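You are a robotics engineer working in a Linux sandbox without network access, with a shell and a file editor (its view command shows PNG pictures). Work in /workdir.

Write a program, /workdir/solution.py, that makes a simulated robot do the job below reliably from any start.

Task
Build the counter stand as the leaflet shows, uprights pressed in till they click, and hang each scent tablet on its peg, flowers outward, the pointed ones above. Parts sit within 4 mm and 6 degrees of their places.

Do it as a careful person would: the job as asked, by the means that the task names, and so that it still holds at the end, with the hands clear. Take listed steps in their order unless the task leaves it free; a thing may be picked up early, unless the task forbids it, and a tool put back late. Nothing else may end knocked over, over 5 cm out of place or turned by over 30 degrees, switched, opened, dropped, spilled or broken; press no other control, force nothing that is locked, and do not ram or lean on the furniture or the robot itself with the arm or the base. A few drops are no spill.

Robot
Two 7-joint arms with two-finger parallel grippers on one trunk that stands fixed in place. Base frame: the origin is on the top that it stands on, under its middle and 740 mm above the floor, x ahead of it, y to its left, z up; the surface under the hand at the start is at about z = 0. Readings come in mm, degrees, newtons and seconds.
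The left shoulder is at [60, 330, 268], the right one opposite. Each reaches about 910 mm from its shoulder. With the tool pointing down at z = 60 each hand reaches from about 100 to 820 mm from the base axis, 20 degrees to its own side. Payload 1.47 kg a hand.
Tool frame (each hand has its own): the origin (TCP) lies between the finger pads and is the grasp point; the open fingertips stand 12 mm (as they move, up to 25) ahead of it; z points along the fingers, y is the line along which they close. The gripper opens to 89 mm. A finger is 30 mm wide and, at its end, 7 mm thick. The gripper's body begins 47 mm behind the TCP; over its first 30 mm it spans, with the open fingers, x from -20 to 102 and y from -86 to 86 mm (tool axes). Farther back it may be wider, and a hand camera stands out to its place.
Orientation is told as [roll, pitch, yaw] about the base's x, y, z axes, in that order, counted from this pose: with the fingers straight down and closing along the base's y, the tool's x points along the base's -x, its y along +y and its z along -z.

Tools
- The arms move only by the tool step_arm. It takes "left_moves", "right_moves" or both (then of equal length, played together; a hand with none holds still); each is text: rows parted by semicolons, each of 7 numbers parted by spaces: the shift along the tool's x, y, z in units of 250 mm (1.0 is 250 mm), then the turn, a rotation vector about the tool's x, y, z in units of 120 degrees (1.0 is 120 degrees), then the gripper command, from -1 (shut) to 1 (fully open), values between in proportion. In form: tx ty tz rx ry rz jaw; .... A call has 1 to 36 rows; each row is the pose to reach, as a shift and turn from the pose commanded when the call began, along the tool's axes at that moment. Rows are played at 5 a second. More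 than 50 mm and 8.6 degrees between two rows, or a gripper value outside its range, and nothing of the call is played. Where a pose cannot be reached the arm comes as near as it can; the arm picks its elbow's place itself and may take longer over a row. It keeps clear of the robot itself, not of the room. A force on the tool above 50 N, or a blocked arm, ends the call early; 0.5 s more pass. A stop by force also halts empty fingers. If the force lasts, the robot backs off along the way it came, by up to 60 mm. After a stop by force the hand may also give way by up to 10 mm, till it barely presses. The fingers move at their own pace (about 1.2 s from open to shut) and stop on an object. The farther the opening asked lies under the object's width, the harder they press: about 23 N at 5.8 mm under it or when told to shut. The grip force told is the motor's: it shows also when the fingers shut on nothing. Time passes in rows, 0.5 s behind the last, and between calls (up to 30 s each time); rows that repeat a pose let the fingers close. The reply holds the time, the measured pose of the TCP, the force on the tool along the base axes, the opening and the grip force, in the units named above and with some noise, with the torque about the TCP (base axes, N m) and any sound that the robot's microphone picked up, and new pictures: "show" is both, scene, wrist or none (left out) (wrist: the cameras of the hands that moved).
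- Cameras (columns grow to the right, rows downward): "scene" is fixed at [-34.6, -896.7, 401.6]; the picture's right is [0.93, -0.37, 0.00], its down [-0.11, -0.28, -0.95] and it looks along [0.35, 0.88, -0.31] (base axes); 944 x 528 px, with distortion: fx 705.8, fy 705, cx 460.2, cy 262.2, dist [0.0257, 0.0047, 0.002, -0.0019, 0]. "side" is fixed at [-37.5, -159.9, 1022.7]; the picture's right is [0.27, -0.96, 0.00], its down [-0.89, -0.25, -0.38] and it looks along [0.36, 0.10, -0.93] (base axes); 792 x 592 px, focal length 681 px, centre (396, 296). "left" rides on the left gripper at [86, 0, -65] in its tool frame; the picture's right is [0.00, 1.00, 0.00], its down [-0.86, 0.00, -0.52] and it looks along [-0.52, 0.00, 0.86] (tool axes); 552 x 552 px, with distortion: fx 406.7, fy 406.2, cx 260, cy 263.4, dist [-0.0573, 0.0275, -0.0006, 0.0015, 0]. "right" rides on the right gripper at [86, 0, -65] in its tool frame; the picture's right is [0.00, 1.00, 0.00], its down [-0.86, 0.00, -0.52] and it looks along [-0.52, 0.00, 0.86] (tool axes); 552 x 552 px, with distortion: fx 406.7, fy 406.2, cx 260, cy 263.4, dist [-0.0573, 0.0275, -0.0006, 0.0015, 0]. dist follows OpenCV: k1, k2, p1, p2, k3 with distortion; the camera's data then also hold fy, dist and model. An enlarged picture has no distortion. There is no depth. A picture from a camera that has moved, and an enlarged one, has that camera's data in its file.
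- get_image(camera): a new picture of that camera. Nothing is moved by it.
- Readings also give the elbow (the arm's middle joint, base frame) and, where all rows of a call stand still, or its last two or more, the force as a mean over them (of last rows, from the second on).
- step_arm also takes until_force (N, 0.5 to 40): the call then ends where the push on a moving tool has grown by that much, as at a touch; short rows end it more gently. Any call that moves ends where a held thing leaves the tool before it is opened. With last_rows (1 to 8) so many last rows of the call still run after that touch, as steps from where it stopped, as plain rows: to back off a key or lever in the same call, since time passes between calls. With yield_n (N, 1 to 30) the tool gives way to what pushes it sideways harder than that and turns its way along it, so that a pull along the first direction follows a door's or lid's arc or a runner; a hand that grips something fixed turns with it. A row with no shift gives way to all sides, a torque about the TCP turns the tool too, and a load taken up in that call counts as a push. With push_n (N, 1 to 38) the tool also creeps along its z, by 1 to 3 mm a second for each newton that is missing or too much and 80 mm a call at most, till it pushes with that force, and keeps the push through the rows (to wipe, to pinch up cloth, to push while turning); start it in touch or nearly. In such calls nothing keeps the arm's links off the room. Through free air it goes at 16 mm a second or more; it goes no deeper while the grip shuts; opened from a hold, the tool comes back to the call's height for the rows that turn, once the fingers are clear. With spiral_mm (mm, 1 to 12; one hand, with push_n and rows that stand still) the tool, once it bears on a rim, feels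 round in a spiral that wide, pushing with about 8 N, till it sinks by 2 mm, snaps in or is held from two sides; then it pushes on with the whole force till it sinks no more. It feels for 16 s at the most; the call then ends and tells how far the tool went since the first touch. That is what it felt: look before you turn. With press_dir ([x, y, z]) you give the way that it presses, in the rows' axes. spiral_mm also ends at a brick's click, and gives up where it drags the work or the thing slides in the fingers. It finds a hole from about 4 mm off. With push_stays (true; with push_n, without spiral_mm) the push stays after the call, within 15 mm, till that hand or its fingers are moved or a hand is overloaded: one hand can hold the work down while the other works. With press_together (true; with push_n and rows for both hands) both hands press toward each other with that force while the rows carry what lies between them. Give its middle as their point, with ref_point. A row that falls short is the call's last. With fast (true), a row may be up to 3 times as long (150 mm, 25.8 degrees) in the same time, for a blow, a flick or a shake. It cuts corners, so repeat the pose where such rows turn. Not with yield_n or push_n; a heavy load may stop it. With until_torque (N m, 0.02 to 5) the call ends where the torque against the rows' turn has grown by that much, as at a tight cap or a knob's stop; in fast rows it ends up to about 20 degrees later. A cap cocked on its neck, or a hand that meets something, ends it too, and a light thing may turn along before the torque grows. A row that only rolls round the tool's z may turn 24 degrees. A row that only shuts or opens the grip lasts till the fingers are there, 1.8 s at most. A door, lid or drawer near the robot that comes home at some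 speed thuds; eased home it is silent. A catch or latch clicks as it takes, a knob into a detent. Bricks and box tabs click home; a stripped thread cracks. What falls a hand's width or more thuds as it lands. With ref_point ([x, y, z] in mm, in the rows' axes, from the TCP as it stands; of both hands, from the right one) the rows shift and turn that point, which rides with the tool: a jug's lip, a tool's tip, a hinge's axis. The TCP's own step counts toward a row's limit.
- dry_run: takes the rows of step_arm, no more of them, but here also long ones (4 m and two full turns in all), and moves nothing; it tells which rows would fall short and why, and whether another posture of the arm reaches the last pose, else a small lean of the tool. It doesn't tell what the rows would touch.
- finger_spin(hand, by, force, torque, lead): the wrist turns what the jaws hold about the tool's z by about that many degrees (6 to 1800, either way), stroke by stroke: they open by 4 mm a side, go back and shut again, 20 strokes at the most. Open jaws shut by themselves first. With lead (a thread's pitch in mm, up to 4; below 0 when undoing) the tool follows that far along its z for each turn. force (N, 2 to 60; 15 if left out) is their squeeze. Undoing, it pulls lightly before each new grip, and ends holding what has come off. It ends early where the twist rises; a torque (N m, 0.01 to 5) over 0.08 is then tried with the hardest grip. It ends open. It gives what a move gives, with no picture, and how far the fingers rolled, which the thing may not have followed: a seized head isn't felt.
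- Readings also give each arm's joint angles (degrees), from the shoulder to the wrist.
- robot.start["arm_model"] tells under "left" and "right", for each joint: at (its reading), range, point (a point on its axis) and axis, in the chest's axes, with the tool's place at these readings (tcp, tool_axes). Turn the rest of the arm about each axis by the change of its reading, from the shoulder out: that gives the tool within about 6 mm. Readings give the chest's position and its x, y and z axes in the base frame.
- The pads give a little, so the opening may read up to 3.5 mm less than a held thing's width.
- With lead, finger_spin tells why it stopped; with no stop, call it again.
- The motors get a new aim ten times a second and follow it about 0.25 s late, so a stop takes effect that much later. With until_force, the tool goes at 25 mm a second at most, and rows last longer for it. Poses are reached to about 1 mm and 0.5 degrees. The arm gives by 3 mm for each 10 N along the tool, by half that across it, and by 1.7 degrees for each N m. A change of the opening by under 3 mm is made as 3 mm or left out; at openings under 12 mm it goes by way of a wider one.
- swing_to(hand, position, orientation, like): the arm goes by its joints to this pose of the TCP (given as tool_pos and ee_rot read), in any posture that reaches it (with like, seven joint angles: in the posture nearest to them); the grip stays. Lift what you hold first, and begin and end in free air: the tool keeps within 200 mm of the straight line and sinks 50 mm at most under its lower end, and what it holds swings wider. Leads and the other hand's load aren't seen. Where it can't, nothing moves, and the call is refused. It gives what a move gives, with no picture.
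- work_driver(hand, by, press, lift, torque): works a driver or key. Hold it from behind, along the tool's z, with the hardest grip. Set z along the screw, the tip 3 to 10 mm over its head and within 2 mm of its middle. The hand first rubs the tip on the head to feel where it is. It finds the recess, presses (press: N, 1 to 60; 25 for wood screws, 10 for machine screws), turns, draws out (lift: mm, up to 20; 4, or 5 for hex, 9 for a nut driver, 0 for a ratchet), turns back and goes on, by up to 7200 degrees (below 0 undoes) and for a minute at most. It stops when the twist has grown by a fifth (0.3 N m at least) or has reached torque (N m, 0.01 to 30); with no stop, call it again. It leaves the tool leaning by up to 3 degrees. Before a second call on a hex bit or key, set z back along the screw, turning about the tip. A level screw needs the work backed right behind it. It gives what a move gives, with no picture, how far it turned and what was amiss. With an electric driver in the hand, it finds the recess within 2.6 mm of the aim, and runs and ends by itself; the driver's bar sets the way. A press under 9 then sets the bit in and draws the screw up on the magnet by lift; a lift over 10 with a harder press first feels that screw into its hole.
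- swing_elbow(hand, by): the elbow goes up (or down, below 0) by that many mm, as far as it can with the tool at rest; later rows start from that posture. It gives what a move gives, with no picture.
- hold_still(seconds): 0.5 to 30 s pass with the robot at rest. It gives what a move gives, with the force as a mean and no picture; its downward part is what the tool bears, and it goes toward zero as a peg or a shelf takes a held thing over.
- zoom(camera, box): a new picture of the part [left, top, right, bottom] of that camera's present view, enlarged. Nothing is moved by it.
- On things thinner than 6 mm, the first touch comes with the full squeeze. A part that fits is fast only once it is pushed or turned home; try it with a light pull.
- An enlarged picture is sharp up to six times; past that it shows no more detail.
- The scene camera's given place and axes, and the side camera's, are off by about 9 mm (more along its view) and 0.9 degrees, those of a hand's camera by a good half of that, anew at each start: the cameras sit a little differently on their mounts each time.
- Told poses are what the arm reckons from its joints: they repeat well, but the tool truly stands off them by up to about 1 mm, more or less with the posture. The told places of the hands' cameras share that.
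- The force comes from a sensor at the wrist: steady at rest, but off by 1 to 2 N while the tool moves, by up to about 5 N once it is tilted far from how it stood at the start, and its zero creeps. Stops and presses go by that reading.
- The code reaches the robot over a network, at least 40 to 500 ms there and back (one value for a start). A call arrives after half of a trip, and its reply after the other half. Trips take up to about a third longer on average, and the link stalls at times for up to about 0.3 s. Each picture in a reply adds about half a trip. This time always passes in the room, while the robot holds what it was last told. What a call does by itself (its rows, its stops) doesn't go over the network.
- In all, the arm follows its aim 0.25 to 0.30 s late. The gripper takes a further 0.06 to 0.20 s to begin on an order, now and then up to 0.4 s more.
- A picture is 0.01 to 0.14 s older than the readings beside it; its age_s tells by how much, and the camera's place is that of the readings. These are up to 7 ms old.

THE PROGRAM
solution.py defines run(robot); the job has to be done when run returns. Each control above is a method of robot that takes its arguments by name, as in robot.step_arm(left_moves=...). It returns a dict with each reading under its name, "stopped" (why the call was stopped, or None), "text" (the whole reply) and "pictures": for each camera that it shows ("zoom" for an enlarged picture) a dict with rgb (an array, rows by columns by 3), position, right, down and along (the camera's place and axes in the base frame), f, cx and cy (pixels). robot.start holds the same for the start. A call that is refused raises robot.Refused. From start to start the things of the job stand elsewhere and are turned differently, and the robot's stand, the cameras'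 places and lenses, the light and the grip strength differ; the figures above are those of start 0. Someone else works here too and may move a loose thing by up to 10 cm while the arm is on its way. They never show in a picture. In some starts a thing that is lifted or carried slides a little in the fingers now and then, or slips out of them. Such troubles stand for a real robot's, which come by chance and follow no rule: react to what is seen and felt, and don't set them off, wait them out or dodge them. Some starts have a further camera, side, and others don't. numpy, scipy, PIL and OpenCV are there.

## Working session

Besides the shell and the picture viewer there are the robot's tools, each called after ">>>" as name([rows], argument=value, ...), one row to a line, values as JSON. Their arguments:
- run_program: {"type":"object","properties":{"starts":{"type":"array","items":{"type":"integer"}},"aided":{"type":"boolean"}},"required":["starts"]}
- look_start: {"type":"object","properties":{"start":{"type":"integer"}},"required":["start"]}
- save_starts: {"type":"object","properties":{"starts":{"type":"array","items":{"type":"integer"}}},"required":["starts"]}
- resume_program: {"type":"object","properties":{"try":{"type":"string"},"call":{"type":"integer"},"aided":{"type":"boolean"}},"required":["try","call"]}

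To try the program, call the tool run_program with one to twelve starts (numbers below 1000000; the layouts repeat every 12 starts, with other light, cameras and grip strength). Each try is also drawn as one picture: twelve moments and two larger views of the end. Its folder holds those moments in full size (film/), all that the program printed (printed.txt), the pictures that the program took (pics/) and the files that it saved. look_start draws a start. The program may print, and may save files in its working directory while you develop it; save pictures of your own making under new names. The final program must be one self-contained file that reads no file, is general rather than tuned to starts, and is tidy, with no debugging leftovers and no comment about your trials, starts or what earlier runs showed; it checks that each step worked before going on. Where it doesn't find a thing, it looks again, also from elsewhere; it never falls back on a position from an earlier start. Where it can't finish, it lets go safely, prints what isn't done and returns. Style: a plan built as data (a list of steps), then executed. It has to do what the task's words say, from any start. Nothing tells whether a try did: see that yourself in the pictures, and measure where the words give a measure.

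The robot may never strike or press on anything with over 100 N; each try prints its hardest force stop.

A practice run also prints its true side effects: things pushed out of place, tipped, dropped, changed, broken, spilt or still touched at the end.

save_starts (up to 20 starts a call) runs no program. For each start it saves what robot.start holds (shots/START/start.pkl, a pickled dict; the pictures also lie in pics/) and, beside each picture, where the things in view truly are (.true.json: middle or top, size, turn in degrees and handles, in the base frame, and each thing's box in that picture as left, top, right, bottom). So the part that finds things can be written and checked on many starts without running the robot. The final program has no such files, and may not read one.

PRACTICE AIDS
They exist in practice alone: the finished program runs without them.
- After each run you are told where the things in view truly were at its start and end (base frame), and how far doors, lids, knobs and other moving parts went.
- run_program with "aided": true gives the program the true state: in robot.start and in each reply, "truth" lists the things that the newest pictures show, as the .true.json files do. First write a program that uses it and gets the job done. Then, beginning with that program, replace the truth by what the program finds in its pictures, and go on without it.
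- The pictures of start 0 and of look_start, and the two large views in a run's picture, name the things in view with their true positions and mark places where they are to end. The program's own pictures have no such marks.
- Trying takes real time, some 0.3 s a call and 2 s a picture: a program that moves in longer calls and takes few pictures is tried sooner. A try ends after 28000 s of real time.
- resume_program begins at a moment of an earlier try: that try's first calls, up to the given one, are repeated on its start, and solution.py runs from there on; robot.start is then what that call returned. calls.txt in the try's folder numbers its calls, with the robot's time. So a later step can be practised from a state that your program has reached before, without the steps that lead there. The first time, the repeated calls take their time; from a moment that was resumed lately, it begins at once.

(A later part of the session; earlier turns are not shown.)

```bash
cd /workdir; cat src/09_job.py
```

```text
# ---------------------------------------------------------------- the job

ATTEMPTS = 12
OVERVIEW = ((280, 370, 25), (510, 340, 3), (480, 40, 0), (210, 50, 28))   # x, y on the arm's side, pitch
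ROUND_THE_BASE = ((-40, -5), (-90, 25), (90, 25), (40, -5))               # yaw, pitch
GRIP_PLAYS = ((0.8, 0.6, 0.8, 0.3, 0.5, 0.3), (6, 0.7, 8, 0.5, 8, 0.5))   # as it was taken, or slid
SUPPORT_PLAY = (2, 2, 1, 0.2, 0.2, 0.5)
MATCHES = 0.55   # the score from which a thing counts as seen where it is expected


def aimed(target, distance, yaw, pitch):
    """The tool's pose from which its camera has the target in the middle, clear of the fingers."""
    tool = turn(yaw * Z) @ tool_pose((0, 0, 0), (0, pitch, 0))
    return shifted(tool, target - carry(tool @ CAMERA_MOUNT, distance * unit((0, -0.1, 1))))


class Job:
    """The steps of the work, each of which checks its own result."""

    def __init__(self, robot):
        self.rig, self.scene = Rig(robot), Scene()
        self.planner = Planner(self.rig, self.scene)
        self.random, self.last_seen = self.rig.random, {}
        self.views = []     # the pictures of the table as it was found
        self.suits = None   # tells whether the part in hand could be mounted from a pose on the table
        self.tries = 0      # how often the part in hand has been brought to its seat

    # -- getting about

    def room(self, arm):
        other = self.rig.other(arm)
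        return Solids.join([self.scene.room(), TOP, other.solids(other.joints)])

    def park(self, arm):
        if not arm.resting:
            joints = np.array(PARKED, float)
            self.rig.travel(arm, joints, arm.chain(joints)[0][0], self.room(arm))
            arm.resting = True

    def go(self, arm, joints, pose):
        """Takes an arm to a posture, once the other one is out of the way."""
        self.park(self.rig.other(arm))
        arm.resting = False
        self.rig.travel(arm, joints, pose, self.room(arm))

    def working_arm(self):
        return min(self.rig.arms, key=lambda arm: arm.resting)

    def withdraw(self, arm):
        """Goes back into free air the way it came."""
        way, arm.way_out = arm.way_out[::-1], []
        if way:
            self.rig.glide(arm, *way, step=15.0)

    # -- looking

    def views_of(self, arm, sights):
        """Pictures of (target, distance, yaw, pitch), each from as near to that as the arm gets."""
        self.park(self.rig.other(arm))
        if not arm.held and arm.opening < FULL_OPENING:
            self.rig.set_fingers(arm, FULL_OPENING)
        views = []
        for target, distance, yaw, pitch in sights:
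            poses = [aimed(target, distance * far, yaw + more_yaw, pitch + more_pitch)
                     for far in (1, 1.2, 1.5) for more_yaw in (0, -20, 20) for more_pitch in (0, -12)]
            with contextlib.suppress(NoWay):
                self.go(arm, *self.planner.easiest_posture(arm, poses, self.room(arm)))
                views.append(self.rig.look(arm))
        return views

    def overview(self, arm, stray=0.0):
        side = np.sign(arm.shoulder[1])
        return self.views_of(arm, [((x, y * side, 0) + stray * self.random.normal(size=3) * (1, 1, 0), 540,
                                    stray * self.random.normal() / 2, pitch) for x, y, pitch in OVERVIEW])

    def update(self, views, wanted):
        """Checks the loose things against new views, and searches them for what has gone."""
        scene, gone = self.scene, {}
        for thing in scene.things:
            if thing.pose is not None and not thing.placed:
                found = scene.refit(thing, thing.pose, views)
                if found.quality > SURE:
                    scene.put(thing, found.pose)
                elif found.share > 0.5:
                    gone[thing] = thing.pose
        if wanted.pose is None:
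            gone[wanted] = None
        for thing in scene.find(list(gone), views):
            thing.pose = None if thing is wanted else gone[thing]

    def search(self, thing):
        """Looks for a thing about where it was last, and then all over the table."""
        arm, around, stray = self.working_arm(), self.last_seen[thing], self.random.normal() * 15
        views = self.views_of(arm, [(around, 380, yaw + stray, pitch) for yaw, pitch in ((-60, 5), (0, -8), (60, 5))])
        if isinstance(thing, Part) and norm(around - thing.centre(thing.goal)) < 30:
            found = self.scene.refit(thing, thing.goal, views, np.add(thing.slack, 1))
            if found.quality > SURE:
                return self.scene.put(thing, found.pose)
        self.update(views, thing)
        for arm in (arm, self.rig.other(arm)):
            if thing.pose is None and not self.rig.other(arm).held:
                views = views[-4:] + self.overview(arm, 30)
                self.update(views, thing)
        if thing.pose is None:
            raise Setback(f"the {thing.name} is nowhere to be seen")

    def lose(self, thing, where, why):
        self.last_seen[thing], thing.pose, thing.placed = where, None, False
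        raise Setback(why)

    def sight_part(self, arm, part):
        """Looks at the part that the arm is about to take, and notes where it is."""
        scene, view = self.scene, self.rig.look(arm)
        found = scene.refit(part, part.pose, [view])
        for twin in scene.parts:
            if twin.shape.colour == part.shape.colour and twin.pose is not None and not twin.placed \
                    and isinstance(twin, Tablet) and twin is not part:
                if fit(twin.shape, found.pose, [view], (1,) * 6, scene.hiding(part, part.pose)).score > found.score + 0.08:
                    part.pose, twin.pose = twin.pose, found.pose
                    raise Setback(f"it was mistaken for the {twin.name}")
        if found.quality < SURE:
            self.lose(part, part.centre(part.pose), "it isn't where it was")
        scene.put(part, found.pose)

    def sight_support(self, part, goal, views, load=Solids()):
        """The part's seat as these views show it; where they hardly show it, the goal stands."""
        scene, base = self.scene, self.scene.base

        def confirmed(thing, pose):
            found = scene.refit(thing, pose, views, SUPPORT_PLAY, load)
            if found.share > 0.2 and found.score < MATCHES:
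                self.lose(base, base.centre(base.pose), f"the {thing.name} isn't where it was")
            return found.pose if found.share > 0.05 and found.score > MATCHES else None
        seen = confirmed(base, base.pose)
        if seen is not None:
            goal = seen @ inv(base.pose) @ part.goal
            if (base.miss(seen, base.pose) > (2.5, 0.8)).any():
                scene.put(base, seen)
        seen = None if part.support is base else confirmed(part.support, goal @ inv(part.seat))
        return goal if seen is None else seen @ part.seat

    def sight_grip(self, arm, view):
        """Notes how the held part sits in the fingers; tells whether that could be made out."""
        part, others = arm.held, self.scene.solids(holders=False)
        if not arm.holds():
            raise Setback("it isn't in the fingers")
        best = None
        for spread in GRIP_PLAYS:
            found = fit(part.shape, view.tool @ arm.grip, [view], spread, others, view.tool)
            if best is None or found.score > best.score + 0.1:
                best = found
        if best.score > MATCHES:
            arm.grip = inv(view.tool) @ part.oriented(best.pose, [view], others)
        return best.score > MATCHES

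    def check_seated(self, part, views):
        """Notes whether these views show the part in its seat."""
        goal = self.sight_support(part, part.goal, views)
        found = self.scene.refit(part, goal, views, part.slack)
        if found.quality < SURE:
            self.lose(part, part.centre(goal), f"the {part.name} isn't to be seen in its place")
        miss = part.miss(found.pose, goal)
        part.placed = part.secure and (miss < part.tolerance).all()
        self.scene.put(part, part.goal if part.placed else found.pose)
        if not part.secure:
            raise Setback("it didn't click")
        if not part.placed:
            raise Setback(f"the {part.name} is {miss[0]:.1f} mm and {miss[1]:.1f} degrees off")

    # -- taking and leaving

    def take(self, part):
        rig = self.rig
        try:
            arm, grasp, way, self.suits = self.planner.choose(part)
        except NoWay as why:
            self.lose(part, part.centre(part.pose), why)
        planned = part.pose

        def way_as_seen():
            self.sight_part(arm, part)
            if (part.miss(part.pose, planned) > (6, 5)).any():
                raise Setback("it stands otherwise than was planned for")
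            arm.aim = arm.tool
            return [part.pose @ inv(planned) @ pose for pose in way.poses[1:]]
        rig.set_fingers(arm, grasp.opening)
        self.go(arm, way.joints, way.poses[0])
        near = way_as_seen()[0]
        arm.way_out = [way.poses[0]]
        rig.move(arm, near)
        near, tool, *out, up = way_as_seen()
        arm.way_out.append(near)
        rig.ease(arm, near, tool)
        rig.set_fingers(arm, 0.0)
        if not -4 < arm.width - grasp.width < 2.5:
            rig.set_fingers(arm, grasp.opening)
            self.lose(part, part.centre(part.pose), "the fingers didn't close on it")
        if part.returnable and part.home is None and part.in_holder(part.pose):
            part.home = part.pose
        arm.held, arm.grip, arm.pinch, part.pose, self.tries = part, inv(grasp.tool), arm.width, None, 0
        arm.way_out = [up, out[-1]]
        rig.ease(arm, *out, force=25)
        rig.move(arm, up)
        arm.way_out = []

    def let_go(self, arm, pose, away):
        """Opens the fingers a little from the part at this pose, and leaves by the steps given."""
        self.rig.set_fingers(arm, arm.pinch + arm.held.release)
        arm.held.pose, arm.held = pose, None
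        arm.way_out = [arm.aim @ step for step in away[::-1]]
        self.withdraw(arm)

    @staticmethod
    def as_planned(planned, needed):
        change = inv(planned) @ needed
        if norm(change[:3, 3]) > 7 or norm(rotvec_of(change)) > 5:
            raise Setback("it sits otherwise than was planned for")

    def set_down(self, arm, way):
        """Stands the held part on the table or in its holder."""
        if way is None:
            raise Setback("there is no way to set it down")
        rig, part, (hover, high, low, end, *away) = self.rig, arm.held, way.poses
        self.go(arm, way.joints, hover)
        arm.way_out = [hover]
        rig.move(arm, high)
        arm.way_out.append(high)
        known = self.sight_grip(arm, rig.look(arm))
        landing = way.part_pose @ inv(arm.grip)
        self.as_planned(end, landing)
        rig.glide(arm, landing @ inv(end) @ low, step=4.0, until_force=5)
        rig.glide(arm, shifted(landing, -4 * Z), step=1.0, until_force=2.5)
        if not arm.holds() or known and arm.tool[2, 3] > landing[2, 3] + 5:
            part.home = None
            raise Setback("it couldn't be set down")
        self.let_go(arm, way.part_pose, [inv(end) @ pose for pose in away])
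        self.sight_part(arm, part)

    def seat(self, arm, way):
        """Brings the held part to its seat, by what the camera shows of both."""
        rig, part, (hover, *_, end, away, up) = self.rig, arm.held, way.poses
        base, goal, self.tries = self.scene.base, part.goal, self.tries + 1
        if self.tries == 3:
            self.lose(base, base.centre(base.pose), "the stand may have been moved")
        arm.grip = arm.grip @ inv(way.part_pose) @ goal
        self.go(arm, way.joints, hover)
        arm.way_out = [hover]
        for offsets in (part.way_in[:2], part.way_in[1:2]):
            view = rig.look(arm)
            if not self.sight_grip(arm, view):
                raise Setback("it can't be made out in the fingers")
            goal = self.sight_support(part, goal, [view], part.shape.solids.at(arm.tool @ arm.grip))
            self.as_planned(end, part.tool_at(arm, goal, part.way_in[-1]))
            arm.aim = arm.tool
            for offset in offsets:
                (rig.move if offset is part.way_in[0] else rig.ease)(arm, part.tool_at(arm, goal, offset))
                arm.way_out.append(arm.aim)
        part.insert(rig, arm, goal)
        if not arm.holds():
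            raise Setback("it isn't in the fingers")
        self.let_go(arm, arm.tool @ arm.grip, [inv(end) @ away, inv(end) @ up])
        self.check_seated(part, [rig.look(arm)])

    def recover(self):
        """Brings the hands back into free air, and notes what has left the fingers."""
        for arm in self.rig.arms:
            if arm.held:
                self.rig.play(arm, [arm.aim] * 6)
                if not arm.holds():
                    print(f"the {arm.held.name} has slipped from the fingers")
                    self.last_seen[arm.held], arm.held = arm.tool[:3, 3] * (1, 1, 0), None
            self.withdraw(arm)

    # -- the steps

    def lift_hands(self):
        for arm in self.rig.arms:
            x, _, z = arm.aim[:3, 3]
            self.rig.move(arm, shifted(arm.aim, (min(0, 370 - x), 0, max(0, 390 - z))))

    def calibrate_camera(self, arm):
        """Looks over the arm's side of the table, and calibrates its camera on the base."""
        scene, base = self.scene, self.scene.base
        views = self.overview(arm, 0 if arm.lens.table is None else 30)
        arm.lens.table = table_colour(views)
        if base.pose is None:
            scene.spot_base(views)
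        if base.pose is None:
            raise Setback("the base wasn't found")
        views += self.views_of(arm, [(carry(base.pose, BASE_TOP * Z), 380, *angles) for angles in ROUND_THE_BASE])
        base.pose = calibrate(arm.lens, base.shape, base.pose, views, scene.solids(base))
        if base.pose is None:
            raise Setback("the base isn't where it was first seen")
        self.views += views
        scene.find([thing for thing in scene.tall if thing.pose is None], self.views, fallen=False)

    def survey(self):
        """Finds all the parts, with a closer look at the tablets."""
        scene, things = self.scene, [self.scene.leaflet, *self.scene.parts]
        scene.find([thing for thing in things if thing.pose is None], self.views, fallen=False)
        tablets = [part.pose[:3, 3] for part in scene.parts if isinstance(part, Tablet) and part.pose is not None]
        if tablets:
            middle, stray = np.median(tablets, 0) + 35 * Z, 5 * self.planner.whim()
            arm = min(self.rig.arms, key=lambda arm: norm(arm.shoulder - middle))
            self.views += self.views_of(arm, [(middle, 330, yaw + stray, 10) for yaw in (-50, 20)])
        missing = scene.find(things, self.views, fallen=False)
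        if missing:
            self.views = self.views[-16:] + [view for arm in self.rig.arms for view in self.overview(arm, 30)]
            raise Setback("not found: " + ", ".join(thing.name for thing in missing))
        scene.surveyed, scene.base.back, self.views = True, scene.base.pose[:3, 1], []

    def empty_hands(self, keep=None):
        for arm in self.rig.arms:
            if arm.held not in (None, keep):
                self.set_down(arm, self.planner.way_to_stopover(arm, arm.held, arm.grip, arm.pinch))

    def mount(self, part):
        """Takes the part and seats it, by way of the table if no one grasp does for both."""
        planner = self.planner
        for _ in range(4):
            if self.scene.base.pose is None:
                self.search(self.scene.base)
            self.empty_hands(keep=part)
            if self.working_arm().held is None:
                if part.pose is None:
                    self.search(part)
                if part.secure and (part.miss(part.pose, part.goal) < part.tolerance).all():
                    part.placed = True
                    return None
                self.take(part)
            arm = self.working_arm()
            hold = arm, part, arm.grip, arm.pinch
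            way = planner.way_to_seat(*hold)
            stopover = None if way and self.tries < 5 else planner.way_to_stopover(*hold, self.suits)
            if way and not stopover:
                return self.seat(arm, way)
            self.set_down(arm, stopover or planner.way_to_stopover(*hold))
        raise Setback("no grasp led to its place")

    def inspect(self, parts):
        """Looks at the stand from the front, and mounts anew what isn't in its place."""
        base = self.scene.base
        for part in parts:
            if not part.placed:
                self.mount(part)
        if base.pose is None:
            self.search(base)
        height = np.mean([part.centre(part.goal)[2] for part in parts])
        views = self.views_of(self.working_arm(), [
            (carry(base.pose, (x, 0, height)), 340, yaw_of(base.pose) + 90 + x / 3, -20) for x in (-50, 50)])
        for part in parts:
            self.check_seated(part, views)

    def clear_hands(self):
        self.empty_hands()
        for arm in self.rig.arms:
            self.park(arm)

    def carry_out(self, step):
        """Does one step, taking it up again after each setback; tells whether it got done."""
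        for arm in self.rig.arms:
            arm.barred = []
        for attempt in range(ATTEMPTS):
            self.planner.daring = 1.5 * max(attempt - 1, 0)
            try:
                self.recover()
                step.action(*step.arguments)
                return True
            except Setback as setback:
                print(f"{step.title}: {setback}")
        return False


@dataclass
class Step:
    title: str
    action: callable
    arguments: tuple = ()
    vital: bool = True   # whether the later steps build on it


def build_plan(job):
    parts = job.scene.parts
    uprights, rails, arched, pointed, sign = parts[:4], parts[4:6], parts[6:10], parts[10:14], parts[14:]

    def mounting(group, vital):
        return [Step(f"mount the {part.name}", job.mount, (part,), vital) for part in group]
    return [Step("lift the hands", job.lift_hands),
            *(Step(f"calibrate the {arm.name} camera", job.calibrate_camera, (arm,)) for arm in job.rig.arms),
            Step("find the parts", job.survey),
            *mounting(uprights + rails, True),
            *mounting(arched, False),
            Step("check the lower row", job.inspect, (arched,), False),
            *mounting(pointed, False),
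            Step("check the upper row", job.inspect, (pointed,), False),
            *mounting(sign, False),
            Step("look the stand over", job.inspect, (arched + pointed + sign,))]


def run(robot):
    job = Job(robot)
    for step in build_plan(job):
        done = job.carry_out(step)
        if step.vital and not done:
            break
    job.carry_out(Step("take the hands away", job.clear_hands))
    if done:
        print("The stand is built and the tablets are hung.")
    else:
        missing = [part.name for part in job.scene.parts if not part.placed]
        print(f"Not done: {step.title}. Not in place: {', '.join(missing) or 'unknown'}.")
```

```bash
cd /workdir; cat src/05_arm.py
```

```text
# ---------------------------------------------------------------- the arms

SHOULDER, UPPER_ARM, ELBOW, WRIST, FLANGE = 1, 2, 3, 5, 6   # joints whose points are used
SWIVELS = (0, -15, 15, -30, 30, -45, 45, -60, 60)
LIMIT_MARGIN = np.array([6, 8, 8, 2, 8, 12, 5])
CLEARANCE = 25.0                  # what a swinging arm keeps from everything
PARKED = (-160, 18, 65, 80, 0, 85, 90)   # out to the side, with the shoulder's bulge turned away
HAND_BALLS = HAND_BODY.balls(26) + (0, 0, 0, 2.0)


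class Arm:
    """One arm: its kinematics, what it last read, and what it was last told."""

    def __init__(self, name, start):
        model, axes = start["arm_model"][name], start["chest axes"]
        chest = frame(start["chest position"], axes[0], axes[2])
        self.name, self.lens = name, Lens()
        self.rest = np.array(model["at"], float)
        self.low, self.high = np.array(model["range"], float).T
        self.points = carry(chest, model["point"])
        self.axes = unit(model["axis"]) @ chest[:3, :3].T
        self.rest_tool = chest @ frame(model["tcp"], model["tool_axes"][0], model["tool_axes"][2])
        self.cross = np.cross(np.eye(3), self.axes[:, None])
        self.shoulder = self.points[SHOULDER]
        foot = self.shoulder * (1, 1, 0)
        self.column = Solids.rod(foot, self.shoulder, 80)   # with the room that the robot keeps from it
        self.read(start)
        self.aim, self.opening = self.tool, FULL_OPENING
        self.held = self.grip = self.pinch = None   # the part in the fingers, its pose there, its width
        self.way_out = []                           # the poses that lead back into free air
        self.resting = False                        # whether it is parked
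        self.barred = []                            # postures that it couldn't be brought to

    def read(self, reply):
        def reading(key):
            return np.array(reply[f"{self.name}_{key}"], float)
        self.tool = tool_pose(reading("tool_pos"), reading("ee_rot"))
        self.joints, self.force = reading("joint angles"), reading("contact_force")
        self.width = float(reading("grip_width"))

    def chain(self, joints):
        """For rows of joint angles: the tool's poses, and the joints' points and axes."""
        a = np.radians(np.atleast_2d(joints) - self.rest)[..., None, None]
        turns = np.eye(3) + np.sin(a) * self.cross + (1 - np.cos(a)) * (self.cross @ self.cross)
        links = np.tile(np.eye(4), (len(a), 7, 1, 1))
        links[..., :3, :3] = turns
        links[..., :3, 3] = self.points - (turns @ self.points[..., None])[..., 0]
        for k in range(1, 7):
            links[:, k] = links[:, k - 1] @ links[:, k]
        points = (links[..., :3, :3] @ self.points[..., None])[..., 0] + links[..., :3, 3]
        axes = (links[..., :3, :3] @ self.axes[..., None])[..., 0]
        return links[:, 6] @ self.rest_tool, points, axes

    def solve(self, joints, pose, swivels=None, rounds=8):
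        """Least joint steps to the pose, as the arm takes them, and which rows get there."""
        for _ in range(rounds):
            tools, points, axes = self.chain(joints)
            turns = Rotation.from_matrix(pose[:3, :3] @ tools[:, :3, :3].transpose(0, 2, 1))
            error = np.hstack([(pose[:3, 3] - tools[:, :3, 3]) / 500, turns.as_rotvec()])
            reached = np.abs(error).max(1) < 5e-4
            slopes = np.dstack([np.cross(axes, tools[:, None, :3, 3] - points) / 500, axes])
            if swivels is not None:
                reach = unit(points[:, WRIST] - self.shoulder)
                level = unit(np.cross(Z, reach))
                a = np.radians(swivels)[:, None]
                across = np.cos(a) * level + np.sin(a) * np.cross(reach, level)
                elbow = np.cross(axes, points[:, ELBOW, None] - points) * (np.arange(7) < 3)[:, None]
                slopes = np.dstack([slopes, np.einsum("njk,nk->nj", elbow, across) / 500])
                error = np.c_[error, np.einsum("nk,nk->n", self.shoulder - points[:, ELBOW], across) / 500]
            elif reached.all():
                break
            normal = slopes.transpose(0, 2, 1) @ slopes + 1e-4 * np.eye(error.shape[1])
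            step = np.degrees(slopes @ np.linalg.solve(normal, error[..., None]))[..., 0]
            joints = joints + step / np.maximum(np.abs(step).max(1, keepdims=True) / 25, 1)
        return joints, reached

    def postures(self, pose):
        """Elbow-up postures for the pose, with the elbow swung aside by various angles."""
        offset = pose[:3, 3] - self.shoulder
        if norm(offset - 245 * pose[:3, 2]) > 715:
            return np.zeros((0, 7))
        radius = norm(offset[:2])
        seeds = np.array([(np.degrees(np.arctan2(offset[1], offset[0])) * self.axes[0, 2],
                           np.interp(radius, (250, 700), (-40, 40)), 0,
                           np.interp(radius, (250, 700), (150, 60)), 0, 70, roll)
                          for roll in range(-180, 180, 30)])
        best = (self.chain(seeds)[0][:, :3, :3] * pose[:3, :3]).sum((1, 2)).argmax()
        joints, _ = self.solve(seeds[[best] * len(SWIVELS)], pose, SWIVELS, 11)
        joints, reached = self.solve(joints, pose)
        joints[:, ::2] = (joints[:, ::2] + 180) % 360 - 180
        for barred in self.barred:
            reached &= np.abs(joints - barred).max(1) > 10
        return joints[reached & (self.leeway(joints) > 0)]

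    def strain(self, path):
        """How unhandy a joint path is: twisted, near a limit, or far from the present posture."""
        path = np.atleast_2d(path)
        return (0.05 * np.abs(path[:, [2, 4]]).max(0).sum() + 0.01 * np.abs(path[0] - self.joints).max()
                - 0.3 * min(self.leeway(path).min(), 12))

    def leeway(self, joints):
        """Degrees to spare before a joint nears its limit, or the arm is fully stretched or folded."""
        spare = (np.minimum(joints - self.low, self.high - joints) - LIMIT_MARGIN).min(-1)
        folded = 178.5 - 10.5 * ramp(joints[..., 2], 15, 45) - joints[..., 3]
        return np.minimum(spare, np.minimum(joints[..., 3] - 20, folded))

    def follow(self, joints, poses):
        """The joint paths through the poses, from those of the postures that can follow them."""
        paths = joints[:, None]
        for pose in poses:
            if len(paths):
                joints, reached = self.solve(paths[:, -1], pose)
                good = reached & (self.leeway(joints) > 0) & (np.abs(joints - paths[:, -1]).max(1) < 20)
                paths = np.concatenate([paths, joints[:, None]], 1)[good]
        return list(paths[:, 1:])

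    def links(self, joints):
        """The tool's poses, and the arm's links as rods: two ends and a radius each."""
        tools, p, axes = self.chain(joints)
        forearm = p[:, WRIST] + axes[:, 4] * ((p[:, ELBOW] - p[:, WRIST]) * axes[:, 4]).sum(1)[:, None]
        return tools, [(p[:, SHOULDER], p[:, UPPER_ARM], 62), (p[:, ELBOW], forearm, 74),
                       (forearm, p[:, WRIST], 58),
                       (p[:, WRIST] - 25 * axes[:, 5], p[:, WRIST] + 25 * axes[:, 5], 54)]

    def hand(self, opening, load=None):
        """Balls, in the tool's axes, that fill the hand and a load given as (shape, grip)."""
        balls = [HAND_BALLS, finger_balls(round(opening))]
        return np.vstack(balls + ([carry_balls(load[1], load[0].balls)] if load else []))

    @property
    def load(self):
        return (self.held.shape, self.grip) if self.held else None

    def holds(self):
        return self.held is not None and abs(self.width - self.pinch) < 3.5

    def solids(self, joints):
        """The room that the robot makes the other arm leave to this one."""
        tools, rods = self.links(joints)
        hand = Solids.join([HAND_BODY, finger_solids(self.width)]).at(tools[0])
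        links = [Solids.rod(a[0], b[0], radius) for a, b, radius in rods]
        bulge = self.shoulder - 60 * np.sign(self.shoulder[1]) * self.chain(joints)[2][0, SHOULDER]
        return Solids.join([self.column, Solids.rod(self.shoulder, bulge, 84), Solids.join([hand, *links]).grown(30)])

    def gaps(self, path, room, hand=None):
        """The clearance at each posture of a path: of the links, and of the hand's balls if given."""
        tools, rods = self.links(path)
        balls = np.concatenate([np.dstack([a[:, None] + np.linspace(0, 1, 7)[:, None] * (b - a)[:, None],
                                           np.full((len(a), 7), radius)]) for a, b, radius in rods], 1)
        for k, tool in enumerate(tools):
            gap = room.gap(balls[k])
            if hand is not None:
                at = carry_balls(tool, hand)
                upper = Solids.rod(rods[0][0][k], rods[0][1][k], 63)
                gap = min(gap, room.gap(at), Solids.join([self.column, upper]).gap(at))
            yield gap


@functools.cache
def finger_balls(opening):
    return finger_solids(opening).balls()


def between(start, end, step=20.0, angle=6.0):
    """Poses at even steps along the straight way from start to end, without the start."""
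    shift, rotvec = end[:3, 3] - start[:3, 3], rotvec_of(end @ inv(start))
    count = int(max(np.ceil(norm(shift) / step), np.ceil(norm(rotvec) / angle), 1))
    return [move_by(*shift * t) @ turn(rotvec * t, start[:3, 3]) @ start
            for t in np.arange(1, count + 1) / count]


def through(poses, step=20.0, angle=6.0):
    return [poses[0]] + [p for a, b in zip(poses, poses[1:]) for p in between(a, b, step, angle)]


def hand_gap(hand, poses, room):
    """The least clearance of the hand's balls along the poses."""
    least = np.inf
    for pose in through(poses, 7.0, 3.0)[::-1]:
        least = min(least, room.gap(carry_balls(pose, hand)))
        if least < 0:
            break
    return least


def line_up(arm, poses, room):
    """The best joint path for straight moves through the poses, or None."""
    way = through(poses)
    for path in sorted(arm.follow(arm.postures(way[0]), way), key=arm.strain):
        if all(gap > 6 for gap in arm.gaps(path, room)) and min(arm.gaps(path[::3], Solids(), HAND_BALLS)) > 8:
            return path
    return None


def swing_is_clear(arm, start, end, room, hand, wanted):
    """Whether the even joint move between two postures keeps the wanted clearance."""
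    count = int(np.abs((end - start) * (1, 1, 0.8, 0.8, 0.5, 0.5, 0.3)).sum() / 3) + 3
    path = np.linspace(start, end, count)
    tools = arm.chain(path)[0]
    order = np.argsort(np.arange(count) * 0.618 % 1)
    return all(gap >= wanted(tools[k]) for k, gap in zip(order, arm.gaps(path[order], room, hand)))


def shortest_chain(nodes, is_clear):
    """The shortest chain of clear legs from the first node to the second, or None."""
    cost = np.linalg.norm((nodes[:, None] - nodes) * (1, 1, 1, 1, 0.6, 0.6, 0.4), axis=-1) + 25
    clear = set()
    for _ in range(400):
        before = dijkstra(cost, indices=0, return_predecessors=True)[1]
        if before[1] < 0:
            break
        stops = [1]
        while stops[0]:
            stops.insert(0, before[stops[0]])
        for leg in (leg for leg in zip(stops, stops[1:]) if leg not in clear):
            if not is_clear(*nodes[list(leg)]):
                cost[leg] = cost[leg[::-1]] = 0
                break
            clear.add(leg)
        else:
            return list(nodes[stops[1:]])
    return None


def route(arm, goal, room, random):
    """Postures to swing through to the goal, by the shortest clear way that is found, or None."""
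    nodes, hand = [arm.joints, goal], arm.hand(arm.width, arm.load)
    ends = list(zip(nodes, arm.chain(nodes)[0], arm.gaps(nodes, room, hand)))

    def wanted(tool):
        return min(CLEARANCE, *(gap - 2 + 0.12 * norm(tool[:3, 3] - end[:3, 3]) for _, end, gap in ends))

    def is_clear(start, end):
        return swing_is_clear(arm, start, end, room, hand, wanted)
    for (joints, tool, _), lift in itertools.product(ends, (50, 110, 190, 280)):
        nodes += [path[-1] for path in arm.follow(joints[None], between(tool, shifted(tool, lift * Z), 25))]
    for _ in range(5):
        stops = shortest_chain(np.array(nodes), is_clear)
        if stops:
            return stops
        for _ in range(20):
            a, b = (nodes[k] for k in random.integers(len(nodes), size=2))
            node = a + (b - a) * random.random() + random.normal(size=7) * (14, 12, 6, 12, 6, 10, 25)
            if arm.leeway(node) > 0 and next(arm.gaps(node, room, hand)) >= CLEARANCE:
                nodes.append(node)
    return None


def short_legs(arm, start, end):
    """Splits a joint move till the tool stays near the straight line of each piece."""
    places = arm.chain(np.linspace(start, end, 9))[0][:, :3, 3]
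    bulge = np.linalg.norm(places - np.linspace(places[0], places[-1], 9), axis=1).max()
    if bulge < 90 and places[:, 2].min() > places[[0, -1], 2].min() - 25:
        return [end]
    middle = (start + end) / 2
    return short_legs(arm, start, middle) + short_legs(arm, middle, end)


class Setback(Exception):
    """Something didn't go as planned; the step is taken up again from what is then seen."""


class NoWay(Setback):
    """The arm can't get there from where it is."""


class Rig:
    """The robot's controls, in terms of poses."""

    def __init__(self, robot):
        self.robot = robot
        self.arms = [Arm(name, robot.start) for name in HANDS]
        self.heard, self.random = "", np.random.default_rng(0)

    def other(self, arm):
        return next(other for other in self.arms if other is not arm)

    def note(self, reply):
        for arm in self.arms:
            arm.read(reply)
        return reply

    def play(self, arm, poses, **options):
        """One call of step_arm through these poses."""
        rows = []
        for pose in poses:
            change = inv(arm.aim) @ pose
            values = [*change[:3, 3] / 250, *rotvec_of(change) / 120, 2 * arm.opening / FULL_OPENING - 1]
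            rows.append(" ".join(f"{value:.5f}" for value in values))
        try:
            reply = self.note(self.robot.step_arm(**{arm.name + "_moves": ";".join(rows)}, **options))
        except self.robot.Refused as refusal:
            raise Setback(f"a move was refused: {refusal}") from refusal
        self.heard += str(reply.get("heard") or "")
        way = through([arm.aim, *poses], 0.5) if reply["stopped"] else poses[-1:]
        arm.aim = min(way, key=lambda pose: norm(pose[:3, 3] - arm.tool[:3, 3]))
        if {"push_n", "yield_n"} & set(options) or norm(arm.aim[:3, 3] - arm.tool[:3, 3]) > 4 + norm(arm.force) / 2:
            arm.aim = arm.tool
        return reply

    def glide(self, arm, *poses, step=25.0, **options):
        """Straight moves through the poses; tells whether the tool got to the last one."""
        way = through([arm.aim, *poses], step, 6.0)[1:]
        for first in range(0, len(way), 36):
            if self.play(arm, way[first:first + 36], **options)["stopped"]:
                return False
        return True

    def move(self, arm, *poses):
        """Straight moves through free air."""
        if not self.glide(arm, *poses):
            raise Setback("the hand was stopped on its way")

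    def ease(self, arm, *poses, force=8.0):
        """Slow straight moves close to things, which end at the first touch."""
        if not self.glide(arm, *poses, step=5.0, until_force=force):
            raise Setback("the hand met something on its way")

    def set_fingers(self, arm, opening):
        arm.opening = min(opening, FULL_OPENING)
        self.play(arm, [arm.aim] * 2)

    def look(self, arm):
        picture = self.play(arm, [arm.aim], show="wrist")["pictures"][arm.name]
        return View(picture, arm.lens, arm.width)

    def swing(self, arm, joints, pose=None, splits=3):
        """An even joint move; one that is refused is made in halves."""
        pose = arm.chain(joints)[0][0] if pose is None else pose
        try:
            reply = self.note(self.robot.swing_to(
                hand=arm.name, position=pose[:3, 3].tolist(), orientation=tool_angles(pose).tolist(),
                like=joints.tolist()))
        except self.robot.Refused as refusal:
            if not splits:
                raise NoWay(f"a swing was refused: {refusal}") from refusal
            self.swing(arm, (arm.joints + joints) / 2, None, splits - 1)
            return self.swing(arm, joints, pose, splits - 1)
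        arm.aim = arm.tool if reply["stopped"] else pose
        if reply["stopped"]:
            raise Setback(f"a swing was stopped: {reply['stopped']}")

    def travel(self, arm, joints, pose, room):
        """Takes the arm through free air to a posture, with the tool at the pose."""
        stops = route(arm, joints, room, self.random)
        try:
            if stops is None:
                raise NoWay("no clear way was found for the arm")
            legs = [leg for a, b in zip([arm.joints] + stops, stops) for leg in short_legs(arm, a, b)]
            for leg in legs[:-1]:
                self.swing(arm, leg)
            self.swing(arm, joints, pose)
        except NoWay:
            arm.barred.append(joints)
            raise
```

```bash
cd /workdir; cat src/06_parts.py src/07_scene.py
```

```text
# ---------------------------------------------------------------- the parts and how they are handled

UNUSUAL = 10.0   # grasps that cost this much are only thought of when no other will do


@dataclass(eq=False)
class Grasp:
    """The tool's pose in a part's axes, the part's width there, and how open the fingers come."""
    tool: np.ndarray
    width: float
    opening: float
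    cost: float


def grasps_at(point, closing, approach, width, opening, cost):
    """The two grasps with the TCP at a point, with the camera on one side or on the other."""
    return [Grasp(frame(point, side * np.cross(closing, approach), approach), width, opening, cost)
            for side in (1, -1)]


def slanted(direction, about, angle):
    return carry(turn(angle * np.asarray(about, float)), direction)


def grasps_lying(floor, closing, down, leans, width, opening):
    """Grasps of a part that lies on the table at the point floor, leaning about the closing line."""
    grasps = []
    for lean in leans:
        approach, angle = slanted(down, closing, lean), np.radians(abs(lean))
        tip = np.array(floor) - down * (1.5 + 15.5 * np.sin(angle))
        grasps += grasps_at(tip - fingertip(width) * approach, closing, approach, width, opening, UNUSUAL)
    return grasps


def stands(pose):
    return pose[2, 2] > 0.95


class Thing:
    """Something on the table: its shape, and its pose when that is known."""
    holder = Solids()                 # what it stands in when it is as supplied
    supplied = np.eye(4)              # how it then stands
    rests = ()                        # the other ways in which it can rest on the table
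    leans = ()                        # and the ways in which it may lean on something
    turns = (np.eye(4),)              # the turns that leave it looking the same
    play = (6, 6, 0.7, 0.2, 0.2, 2)   # how far it may be from where it was last seen
    guesses = 3                       # how many places a search tries for it

    def __init__(self, name, shape):
        self.name, self.shape = name, shape
        self.pose, self.stand, self.placed = None, Solids(), False

    def centre(self, pose):
        return carry(pose, self.shape.centre)

    def in_holder(self, pose):
        return stands(pose) and abs(pose[2, 3] - self.supplied[2, 3]) < 3

    def play_at(self, pose):
        return self.play if stands(pose) and pose[2, 3] < self.supplied[2, 3] + 3 else (5, 5, 1.5, 3, 3, 4)

    def lies(self):
        """The ways in which it may have come to rest after a fall: flat, raised, or leaning."""
        flat = [*self.rests, *([] if len(self.holder.radii) else [self.supplied])]
        return flat, [shifted(rest, 16 * Z) for rest in flat] + list(self.leans)

    def both_ways(self, pose):
        """The poses that a search doesn't tell from this one."""
        return [pose, turn(180 * Z, self.centre(pose)) @ pose]

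    def oriented(self, pose, views, others):
        """The pose, turned round if something other than its edges shows that it should be."""
        return pose

    def miss(self, pose, goal):
        """How far a pose is from a goal, in mm and degrees."""
        angle = min(norm(rotvec_of(inv(goal @ spin) @ pose)) for spin in self.turns)
        return np.array([norm(self.centre(pose) - self.centre(goal)), angle])


class Base(Thing):
    back = np.zeros(3)                # the way that its back faces, once that is known

    def oriented(self, pose, views, others):
        return pose @ turn(180 * Z) if pose[:3, 1] @ self.back < 0 else pose


class Leaflet(Thing):
    play = (8, 8, 2, 1.5, 0.3, 2)
    guesses = 1


class Part(Thing):
    """A part of the stand, with its seat in the axes of the thing that carries it."""
    way_in = ()                       # offsets from the seat: free air, the entry, the end
    release = 6.0                     # how much wider the fingers go to let it go
    slack = (1, 1, 5, 1, 1, 1)        # how far it may be from its seat once it is let go there
    tolerance = (3.0, 4.0)            # how near its seat it has to be seen: mm and degrees
    secure = True                     # false while it still has to click
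    returnable = False                # whether it goes back into its holder as into its seat

    def __init__(self, name, shape, support, seat):
        super().__init__(name, shape)
        self.support, self.seat = support, seat
        self.home = None              # where it was taken from its holder, if it can go back there

    @property
    def goal(self):
        return self.support.pose @ self.seat

    @staticmethod
    def short_of(arm, goal):
        """Where the held part is, in the axes of its goal."""
        return (inv(goal) @ arm.tool @ arm.grip)[:3, 3]

    @staticmethod
    def tool_at(arm, goal, offset):
        return goal @ move_by(*offset) @ inv(arm.grip)

    @staticmethod
    def feel_for_hole(rig, arm, force, width):
        rig.play(arm, [arm.aim] * 3, push_n=force, spiral_mm=width, press_dir=(-arm.aim[2, :3]).tolist())


class Upright(Part):
    holder = Solids.box((-30, -30, -8), (30, 30, FOOT_TENON - 0.5))
    supplied = move_by(0, 0, 8)
    rests = (move_by(0, 0, 8) @ turn(90 * Y),)
    turns = tuple(turn(angle * Z) for angle in range(0, 360, 6))
    play = (5, 5, 0.7, 1, 1, 0)
    guesses = 5
    way_in = (55 * Z, (FOOT_TENON + 5) * Z, 0 * Z)
    release = 14.0
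    slack = (1.5, 1.5, 3, 1, 1, 0)
    secure, returnable = False, True

    def __init__(self, name, length, support, seat):
        super().__init__(name, upright_shape(length), support, seat)
        self.grasps = grasps_at((0, 0, length - 43), X, -Z, 16, 34, 0)[:1]
        for z in (length - 45, length - 70):
            self.grasps += grasps_lying((0, 8, z), X, Y, (-40, -20, 0), 16, 36)

    def insert(self, rig, arm, goal):
        """Lowers the tenon into its socket and presses on till it clicks."""
        rig.heard = ""
        rig.glide(arm, self.tool_at(arm, goal, -4 * Z), step=2.0, until_force=6)
        if self.short_of(arm, goal)[2] > FOOT_TENON - 6:
            self.feel_for_hole(rig, arm, 10, 5)
        if self.short_of(arm, goal)[2] > 6:
            raise Setback("the tenon didn't go into its socket")
        for force in (26, 36):
            if "snap" not in rig.heard:
                rig.glide(arm, shifted(arm.aim, -force * 0.6 * Z), step=1.0, until_force=force)
                rig.glide(arm, shifted(arm.aim, (arm.tool[2, 3] - arm.aim[2, 3]) * Z))
        self.secure = "snap" in rig.heard


class Rail(Part):
    rests = (move_by(0, 11, 9) @ turn(90 * X) @ turn(180 * Z), move_by(0, 0, RAIL_HEIGHT) @ turn(180 * Y))
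    play = (6, 6, 0.7, 0.2, 0.2, 1.5)
    way_in = (55 * Z, (TOP_TENON + 5) * Z, 0 * Z)
    release = 16.0
    slack = (1, 1, 7, 1, 2, 0.4)
    tolerance = (3.0, 1.5)

    def __init__(self, name, slotted, support, seat):
        super().__init__(name, rail_shape(slotted), support, seat)
        self.grasps = [grasp for tilt in (0, -15, 15) for grasp in grasps_at(
            (0, 0, 29 + abs(tilt) / 6), Y, slanted(-Z, Y, tilt), RAIL_WIDTH, 40, abs(tilt) / 5)]
        self.grasps += grasps_lying((0, 9, 11), Z, Y, (0, -20, 20, -38, 38), RAIL_HEIGHT, 42)

    def insert(self, rig, arm, goal):
        """Lowers the rail over both tenons, giving way sideways, till it lies on the shoulders."""
        rig.glide(arm, self.tool_at(arm, goal, -3 * Z), step=2.0, until_force=10, yield_n=2)
        if self.short_of(arm, goal)[2] > TOP_TENON - 4.5:
            raise Setback("the rail didn't go over the tenons")


class Tablet(Part):
    holder = Solids.box((-36, -28, -6), (36, 28, 9.5))
    supplied = move_by(0, 0, 6)
    rests = (move_by(0, -31, 5) @ turn(-90 * X), np.eye(4), move_by(-31, 0, 21) @ turn(90 * Y))
    leans = tuple(move_by(0, 0, z) @ turn(-tilt * X) @ turn(roll * Y) @ move_by(0, 0, -31)
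                  for tilt, roll, z in ((90, 0, 22), (60, 0, 28), (30, 0, 40), (60, 90, 26), (25, 90, 34),
                                        (60, 180, 28), (30, 180, 40), (45, 45, 34), (45, -45, 34)))
    play = (5, 5, 0.7, 1.5, 0.5, 5)
    way_in = (np.array([0, -42, HANG_DROP]), np.array([0, -27, HANG_DROP]), HANG_DROP * Z)
    release = 5.5
    slack = (1, 4, 1, 2, 2, 3)
    tolerance = (3.5, 5.5)
    FACE = np.array([(x, 0, z) for x in np.arange(-12, 13, 1.5) for z in np.arange(17, 39, 1.5)])

    def __init__(self, name, pointed, colour, support, peg):
        seat = move_by(PEG_XS[peg], -HANG_AHEAD, PEG_Z - HANG_DROP - EYELET_Z)
        super().__init__(name, tablet_shape(pointed, colour), support, seat)
        self.grasps = []
        for tilt in (15, 11, 7, 22, 30, 0, -12, -24, -36):
            approach = slanted(-Z, X, tilt)
            pad = np.array([0, -7 if tilt > 0 else 0, 29.5])
            self.grasps += grasps_at(pad - 12 * approach, X, approach, TABLET_WIDTH, 53, abs(tilt - 15) / 6)
        for tilt in (0, -25, 25, -12, 12, -36, 36, -48, 48):
            approach = slanted(-Z, Y, tilt)
            self.grasps += grasps_at(38 * Z - 13 * approach, Y, approach, 10, 22, 7 + abs(tilt) / 9)
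        for tilt in (-18, -30, -42, -54, 42):
            approach = slanted(-Z, X, tilt)
            self.grasps += grasps_at(33 * Z - 16 * approach, X, approach, TABLET_WIDTH, 51, UNUSUAL)
        for side in (-1, 1):
            leans = side * np.array([-48, -36, -20, 0, 20, 40])
            self.grasps += grasps_lying((0, 5 * side, 22), X, side * Y, leans, TABLET_WIDTH, 56)
            self.grasps += grasps_lying((0, 5 * side, 31), Z, side * Y, (0, -25, 25), TABLET_HEIGHT, 76)
            self.grasps += grasps_lying((-side, 0, 25), Y, side * X, (0, -25, 25), 10, 24)

    def both_ways(self, pose):
        return [pose] if stands(pose) else super().both_ways(pose)

    def flowers(self, pose, views, others):
        """From -1 to 1: how clearly the pictures show a patterned front and a plain back."""
        evidence, weight = 0.0, 0.5
        for view in views:
            toward = carry(inv(pose), view.eye) - self.shape.centre
            points = carry(pose, self.FACE + 5 * np.sign(toward[1]) * Y)
            pixels = view.project(points)
            seen = view.inside(pixels) & ~Solids.join([others, view.fingers]).hides(points, view.eye, margin=1.5)
            if seen.mean() > 0.5:
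                colours = np.log(view.sample(view.smooth, pixels[None])[0, seen] + 12)
                x, _, z = self.FACE[seen].T / 25
                shading = np.column_stack([x, x * z, *(z ** k for k in range(4))])
                rest = colours - shading @ np.linalg.lstsq(shading, colours, rcond=None)[0]
                pattern = np.percentile(np.linalg.norm(rest, axis=1), 80)
                worth = ramp(abs(toward[1]) * view.focal[0] / norm(toward) ** 2, 0.15, 0.6) * seen.mean()
                evidence -= worth * np.sign(toward[1]) * np.clip(2 * np.log(pattern / 0.11 + 1e-3), -1, 1)
                weight += worth
        return evidence / weight

    def oriented(self, pose, views, others):
        return pose @ turn(180 * Z) if self.flowers(pose, views, others) < -0.2 else pose

    def insert(self, rig, arm, goal):
        """Slides the eyelet over the peg and lowers it on to it."""
        rig.glide(arm, self.tool_at(arm, goal, self.way_in[-1]), step=2.0, until_force=3.5)
        if self.short_of(arm, goal)[1] < -3:
            raise Setback("the eyelet didn't go over the peg")
        rig.glide(arm, self.tool_at(arm, goal, 0.7 * Z), step=0.8, until_force=2)


class Sign(Part):
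    holder = Solids.box((-72, -19, -6), (72, 19, 9.5))
    supplied = move_by(0, 0, 6)
    rests = (move_by(0, -25, 3) @ turn(-90 * X),)
    turns = (np.eye(4), turn(180 * Z))
    play = (6, 6, 0.7, 1.5, 0.2, 3)
    way_in = (45 * Z, (SLOT_DEPTH + 5) * Z, 0 * Z)
    release = 20.0
    slack = (1, 1.5, 4, 3, 2, 0.5)
    tolerance = (3.5, 6.0)
    returnable = True

    def __init__(self, name, support):
        super().__init__(name, sign_shape(), support, move_by(0, 0, RAIL_HEIGHT - SLOT_DEPTH))
        self.grasps = [grasp for tilt in (0, 15, -15, 30, -30, 45, -45) for grasp in grasps_at(
            (0.8 * tilt, 0, 46), Y, slanted(-Z, Y, tilt), 6, 30, abs(tilt) / 5)[:1]]

    def insert(self, rig, arm, goal):
        """Lowers the sign into the slot, feeling for it if it lands on the rim."""
        rig.glide(arm, self.tool_at(arm, goal, -3 * Z), step=1.5, until_force=6, yield_n=2)
        if self.short_of(arm, goal)[2] > SLOT_DEPTH / 2:
            self.feel_for_hole(rig, arm, 8, 3)
        if self.short_of(arm, goal)[2] > SLOT_DEPTH / 2:
            raise Setback("the sign didn't go into the slot")


# ---------------------------------------------------------------- what is known about the table

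AREA = ((60, -620), (760, 520))   # the part of the top that is searched
TOP = Solids.box((-400, -1500, -200), (1500, 1500, 0))
FIXTURES = Solids.join([
    Solids.box((-150, -50, 0), (68, 50, 112), 15), Solids.box((-200, -45, 0), (20, 45, 1200)),  # the mast
    Solids.box((715, -1500, 0), (1000, 1500, 2000)),                                            # the wall
    Solids.box((130, 530, 0), (900, 1500, 90)), Solids.box((500, 530, 0), (900, 1500, 280))])   # others' work
LEANING_PLAY = (8, 8, 8, 11, 11, 9)
SURE, PLAIN = 0.5, 0.77           # the qualities from which a fit counts, and is beyond doubt


class Scene:
    """The things on the table, where they were last seen, and the room that they leave."""

    def __init__(self):
        self.base, self.leaflet = Base("base", base_shape()), Leaflet("leaflet", leaflet_shape())
        self.parts = stand_parts(self.base)
        self.things = [self.base, self.leaflet, *self.parts]
        self.tall = [self.leaflet, *(part for part in self.parts if isinstance(part, Upright))]
        self.surveyed = False

    def solids(self, *without, holders=True):
        known = [thing.shape.solids.at(thing.pose) for thing in self.things
                 if thing.pose is not None and thing not in without]
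        return Solids.join(known + [thing.stand for thing in self.things if holders])

    def room(self, *without):
        """All that is in the way; until the survey is done, also wherever unseen things may be."""
        solids = [self.solids(*without), FIXTURES]
        if self.leaflet.pose is None:
            solids.append(Solids.box((480, -900, 0), (900, 900, 280)))
        else:
            solids.append(Solids.box((-210, 150, 0), (210, 300, 265)).at(self.leaflet.pose))
        if not self.surveyed:
            heights = [2 * thing.shape.centre[2] for thing in self.parts if thing.pose is None]
            solids.append(Solids.box((170, -900, 0), (900, 900, max(heights, default=0) + 15)))
        return Solids.join(solids)

    def put(self, thing, pose):
        """Notes a thing's pose; what is mounted on it goes along, and so does its holder."""
        thing.pose = pose
        if thing.in_holder(pose) and not thing.placed:
            thing.stand = thing.holder.at(placed(*pose[:3, 3], yaw_of(pose)))
        for part in self.parts:
            if part.placed and part.support is thing:
                self.put(part, part.goal)

    def hiding(self, thing, pose):
        """The solids that may hide a thing at this pose."""
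        holder = thing.holder.at(pose) if thing.in_holder(pose) else Solids()
        return Solids.join([self.solids(thing, holders=False), holder])

    def refit(self, thing, pose, views, spread=None, also=Solids()):
        """Fits a thing near a pose, in the best of the views."""
        spread = thing.play_at(pose) if spread is None else spread
        others = Solids.join([self.hiding(thing, pose), also])
        pivot = placed(*thing.centre(pose), yaw_of(pose))
        found = fit(thing.shape, pose, best_views(thing.shape, pose, views, others, 3), spread, others, pivot)
        found.pose = thing.oriented(found.pose, views, others)
        return found

    def spot_base(self, views):
        """The base as the best single view shows it, for a camera that isn't calibrated yet."""
        base = self.base
        fits = [fit(base.shape, pose, [view], UNCALIBRATED)
                for seed in Atlas(views, *AREA).scan(base.shape, base.supplied, 3)
                for pose in base.both_ways(seed) for view in views]
        best = max(fits, key=lambda found: found.quality * found.share, default=None)
        if best and best.quality * best.share > SURE:
            base.pose = placed(*best.pose[:2, 3], 0, yaw_of(best.pose))

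    def sightings(self, thing, atlas, fallen):
        """Fits of the thing at the likeliest places, as it is supplied or as it may have fallen."""
        flat, askew = thing.lies() if fallen else ([thing.supplied], [])
        for rests, leaning in ((flat, False), (askew, True)):
            for seed in (seed for rest in rests for seed in atlas.scan(thing.shape, rest, thing.guesses)):
                play = np.array(LEANING_PLAY if leaning else thing.play_at(seed))
                for pose in thing.both_ways(seed):
                    found = self.refit(thing, pose, atlas.views, play * (1, 1, 1, 1, 1, 1 if leaning else 3))
                    if found.quality > 0.6 * SURE:
                        yield self.refit(thing, found.pose, atlas.views, play / 2)

    def has_room(self, thing, pose):
        taken = Solids.join([self.solids(thing, holders=False), TOP])
        return not isinstance(thing, Part) or taken.gap(carry_balls(pose, thing.shape.balls)) > -3

    def find(self, things, views, fallen=True):
        """Searches the views for these things, the plainest first; returns those that it didn't find."""
        atlas = Atlas(views, *AREA)
        for thing in things:
            thing.pose = None
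        for has_fallen, least in ((False, PLAIN), (False, SURE), (True, SURE))[:2 + fallen]:
            missing = [thing for thing in things if thing.pose is None and (thing.rests or not has_fallen)]
            sightings = [(shape, found) for shape, thing in {thing.shape: thing for thing in missing}.items()
                         for found in self.sightings(thing, atlas, has_fallen)
                         if found.quality > least + 0.22 * (len(found.matches) < 2)]
            for shape, found in sorted(sightings, key=lambda entry: -entry[1].quality * entry[1].share ** 0.5):
                thing = next((thing for thing in missing if thing.shape is shape and thing.pose is None), None)
                if thing and self.has_room(thing, found.pose):
                    self.put(thing, found.pose)
        for thing in (thing for thing in things if thing.pose is not None):
            again = self.refit(thing, thing.pose, views, np.minimum(thing.play_at(thing.pose), 1.5))
            if again.quality > SURE:
                self.put(thing, again.pose)
        return [thing for thing in things if thing.pose is None]


def stand_parts(base):
    """The parts, each with its seat as the leaflet shows it."""
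    def upright(row, side):
        length = RAIL_Z[row] + TOP_TENON - BASE_TOP + FOOT_TENON
        seat = move_by(SOCKET_X * (1 if side == "right" else -1), ROW_Y[row], BASE_TOP - FOOT_TENON)
        return Upright(f"{side} {'tall' if row == 'upper' else 'short'} upright", length, base, seat)
    parts = [upright(row, side) for row in ("upper", "lower") for side in ("left", "right")]
    lower = Rail("plain rail", False, base, move_by(0, ROW_Y["lower"], RAIL_Z["lower"]))
    upper = Rail("slotted rail", True, base, move_by(0, ROW_Y["upper"], RAIL_Z["upper"]))
    parts += [lower, upper]
    parts += [Tablet(f"{colour} arched tablet", False, colour, lower, peg)
              for peg, colour in enumerate(("pink", "yellow", "blue", "green"))]
    parts += [Tablet(f"{colour} pointed tablet", True, colour, upper, peg)
              for peg, colour in enumerate(("purple", "green", "pink", "yellow"))]
    return parts + [Sign("header sign", upper)]
```

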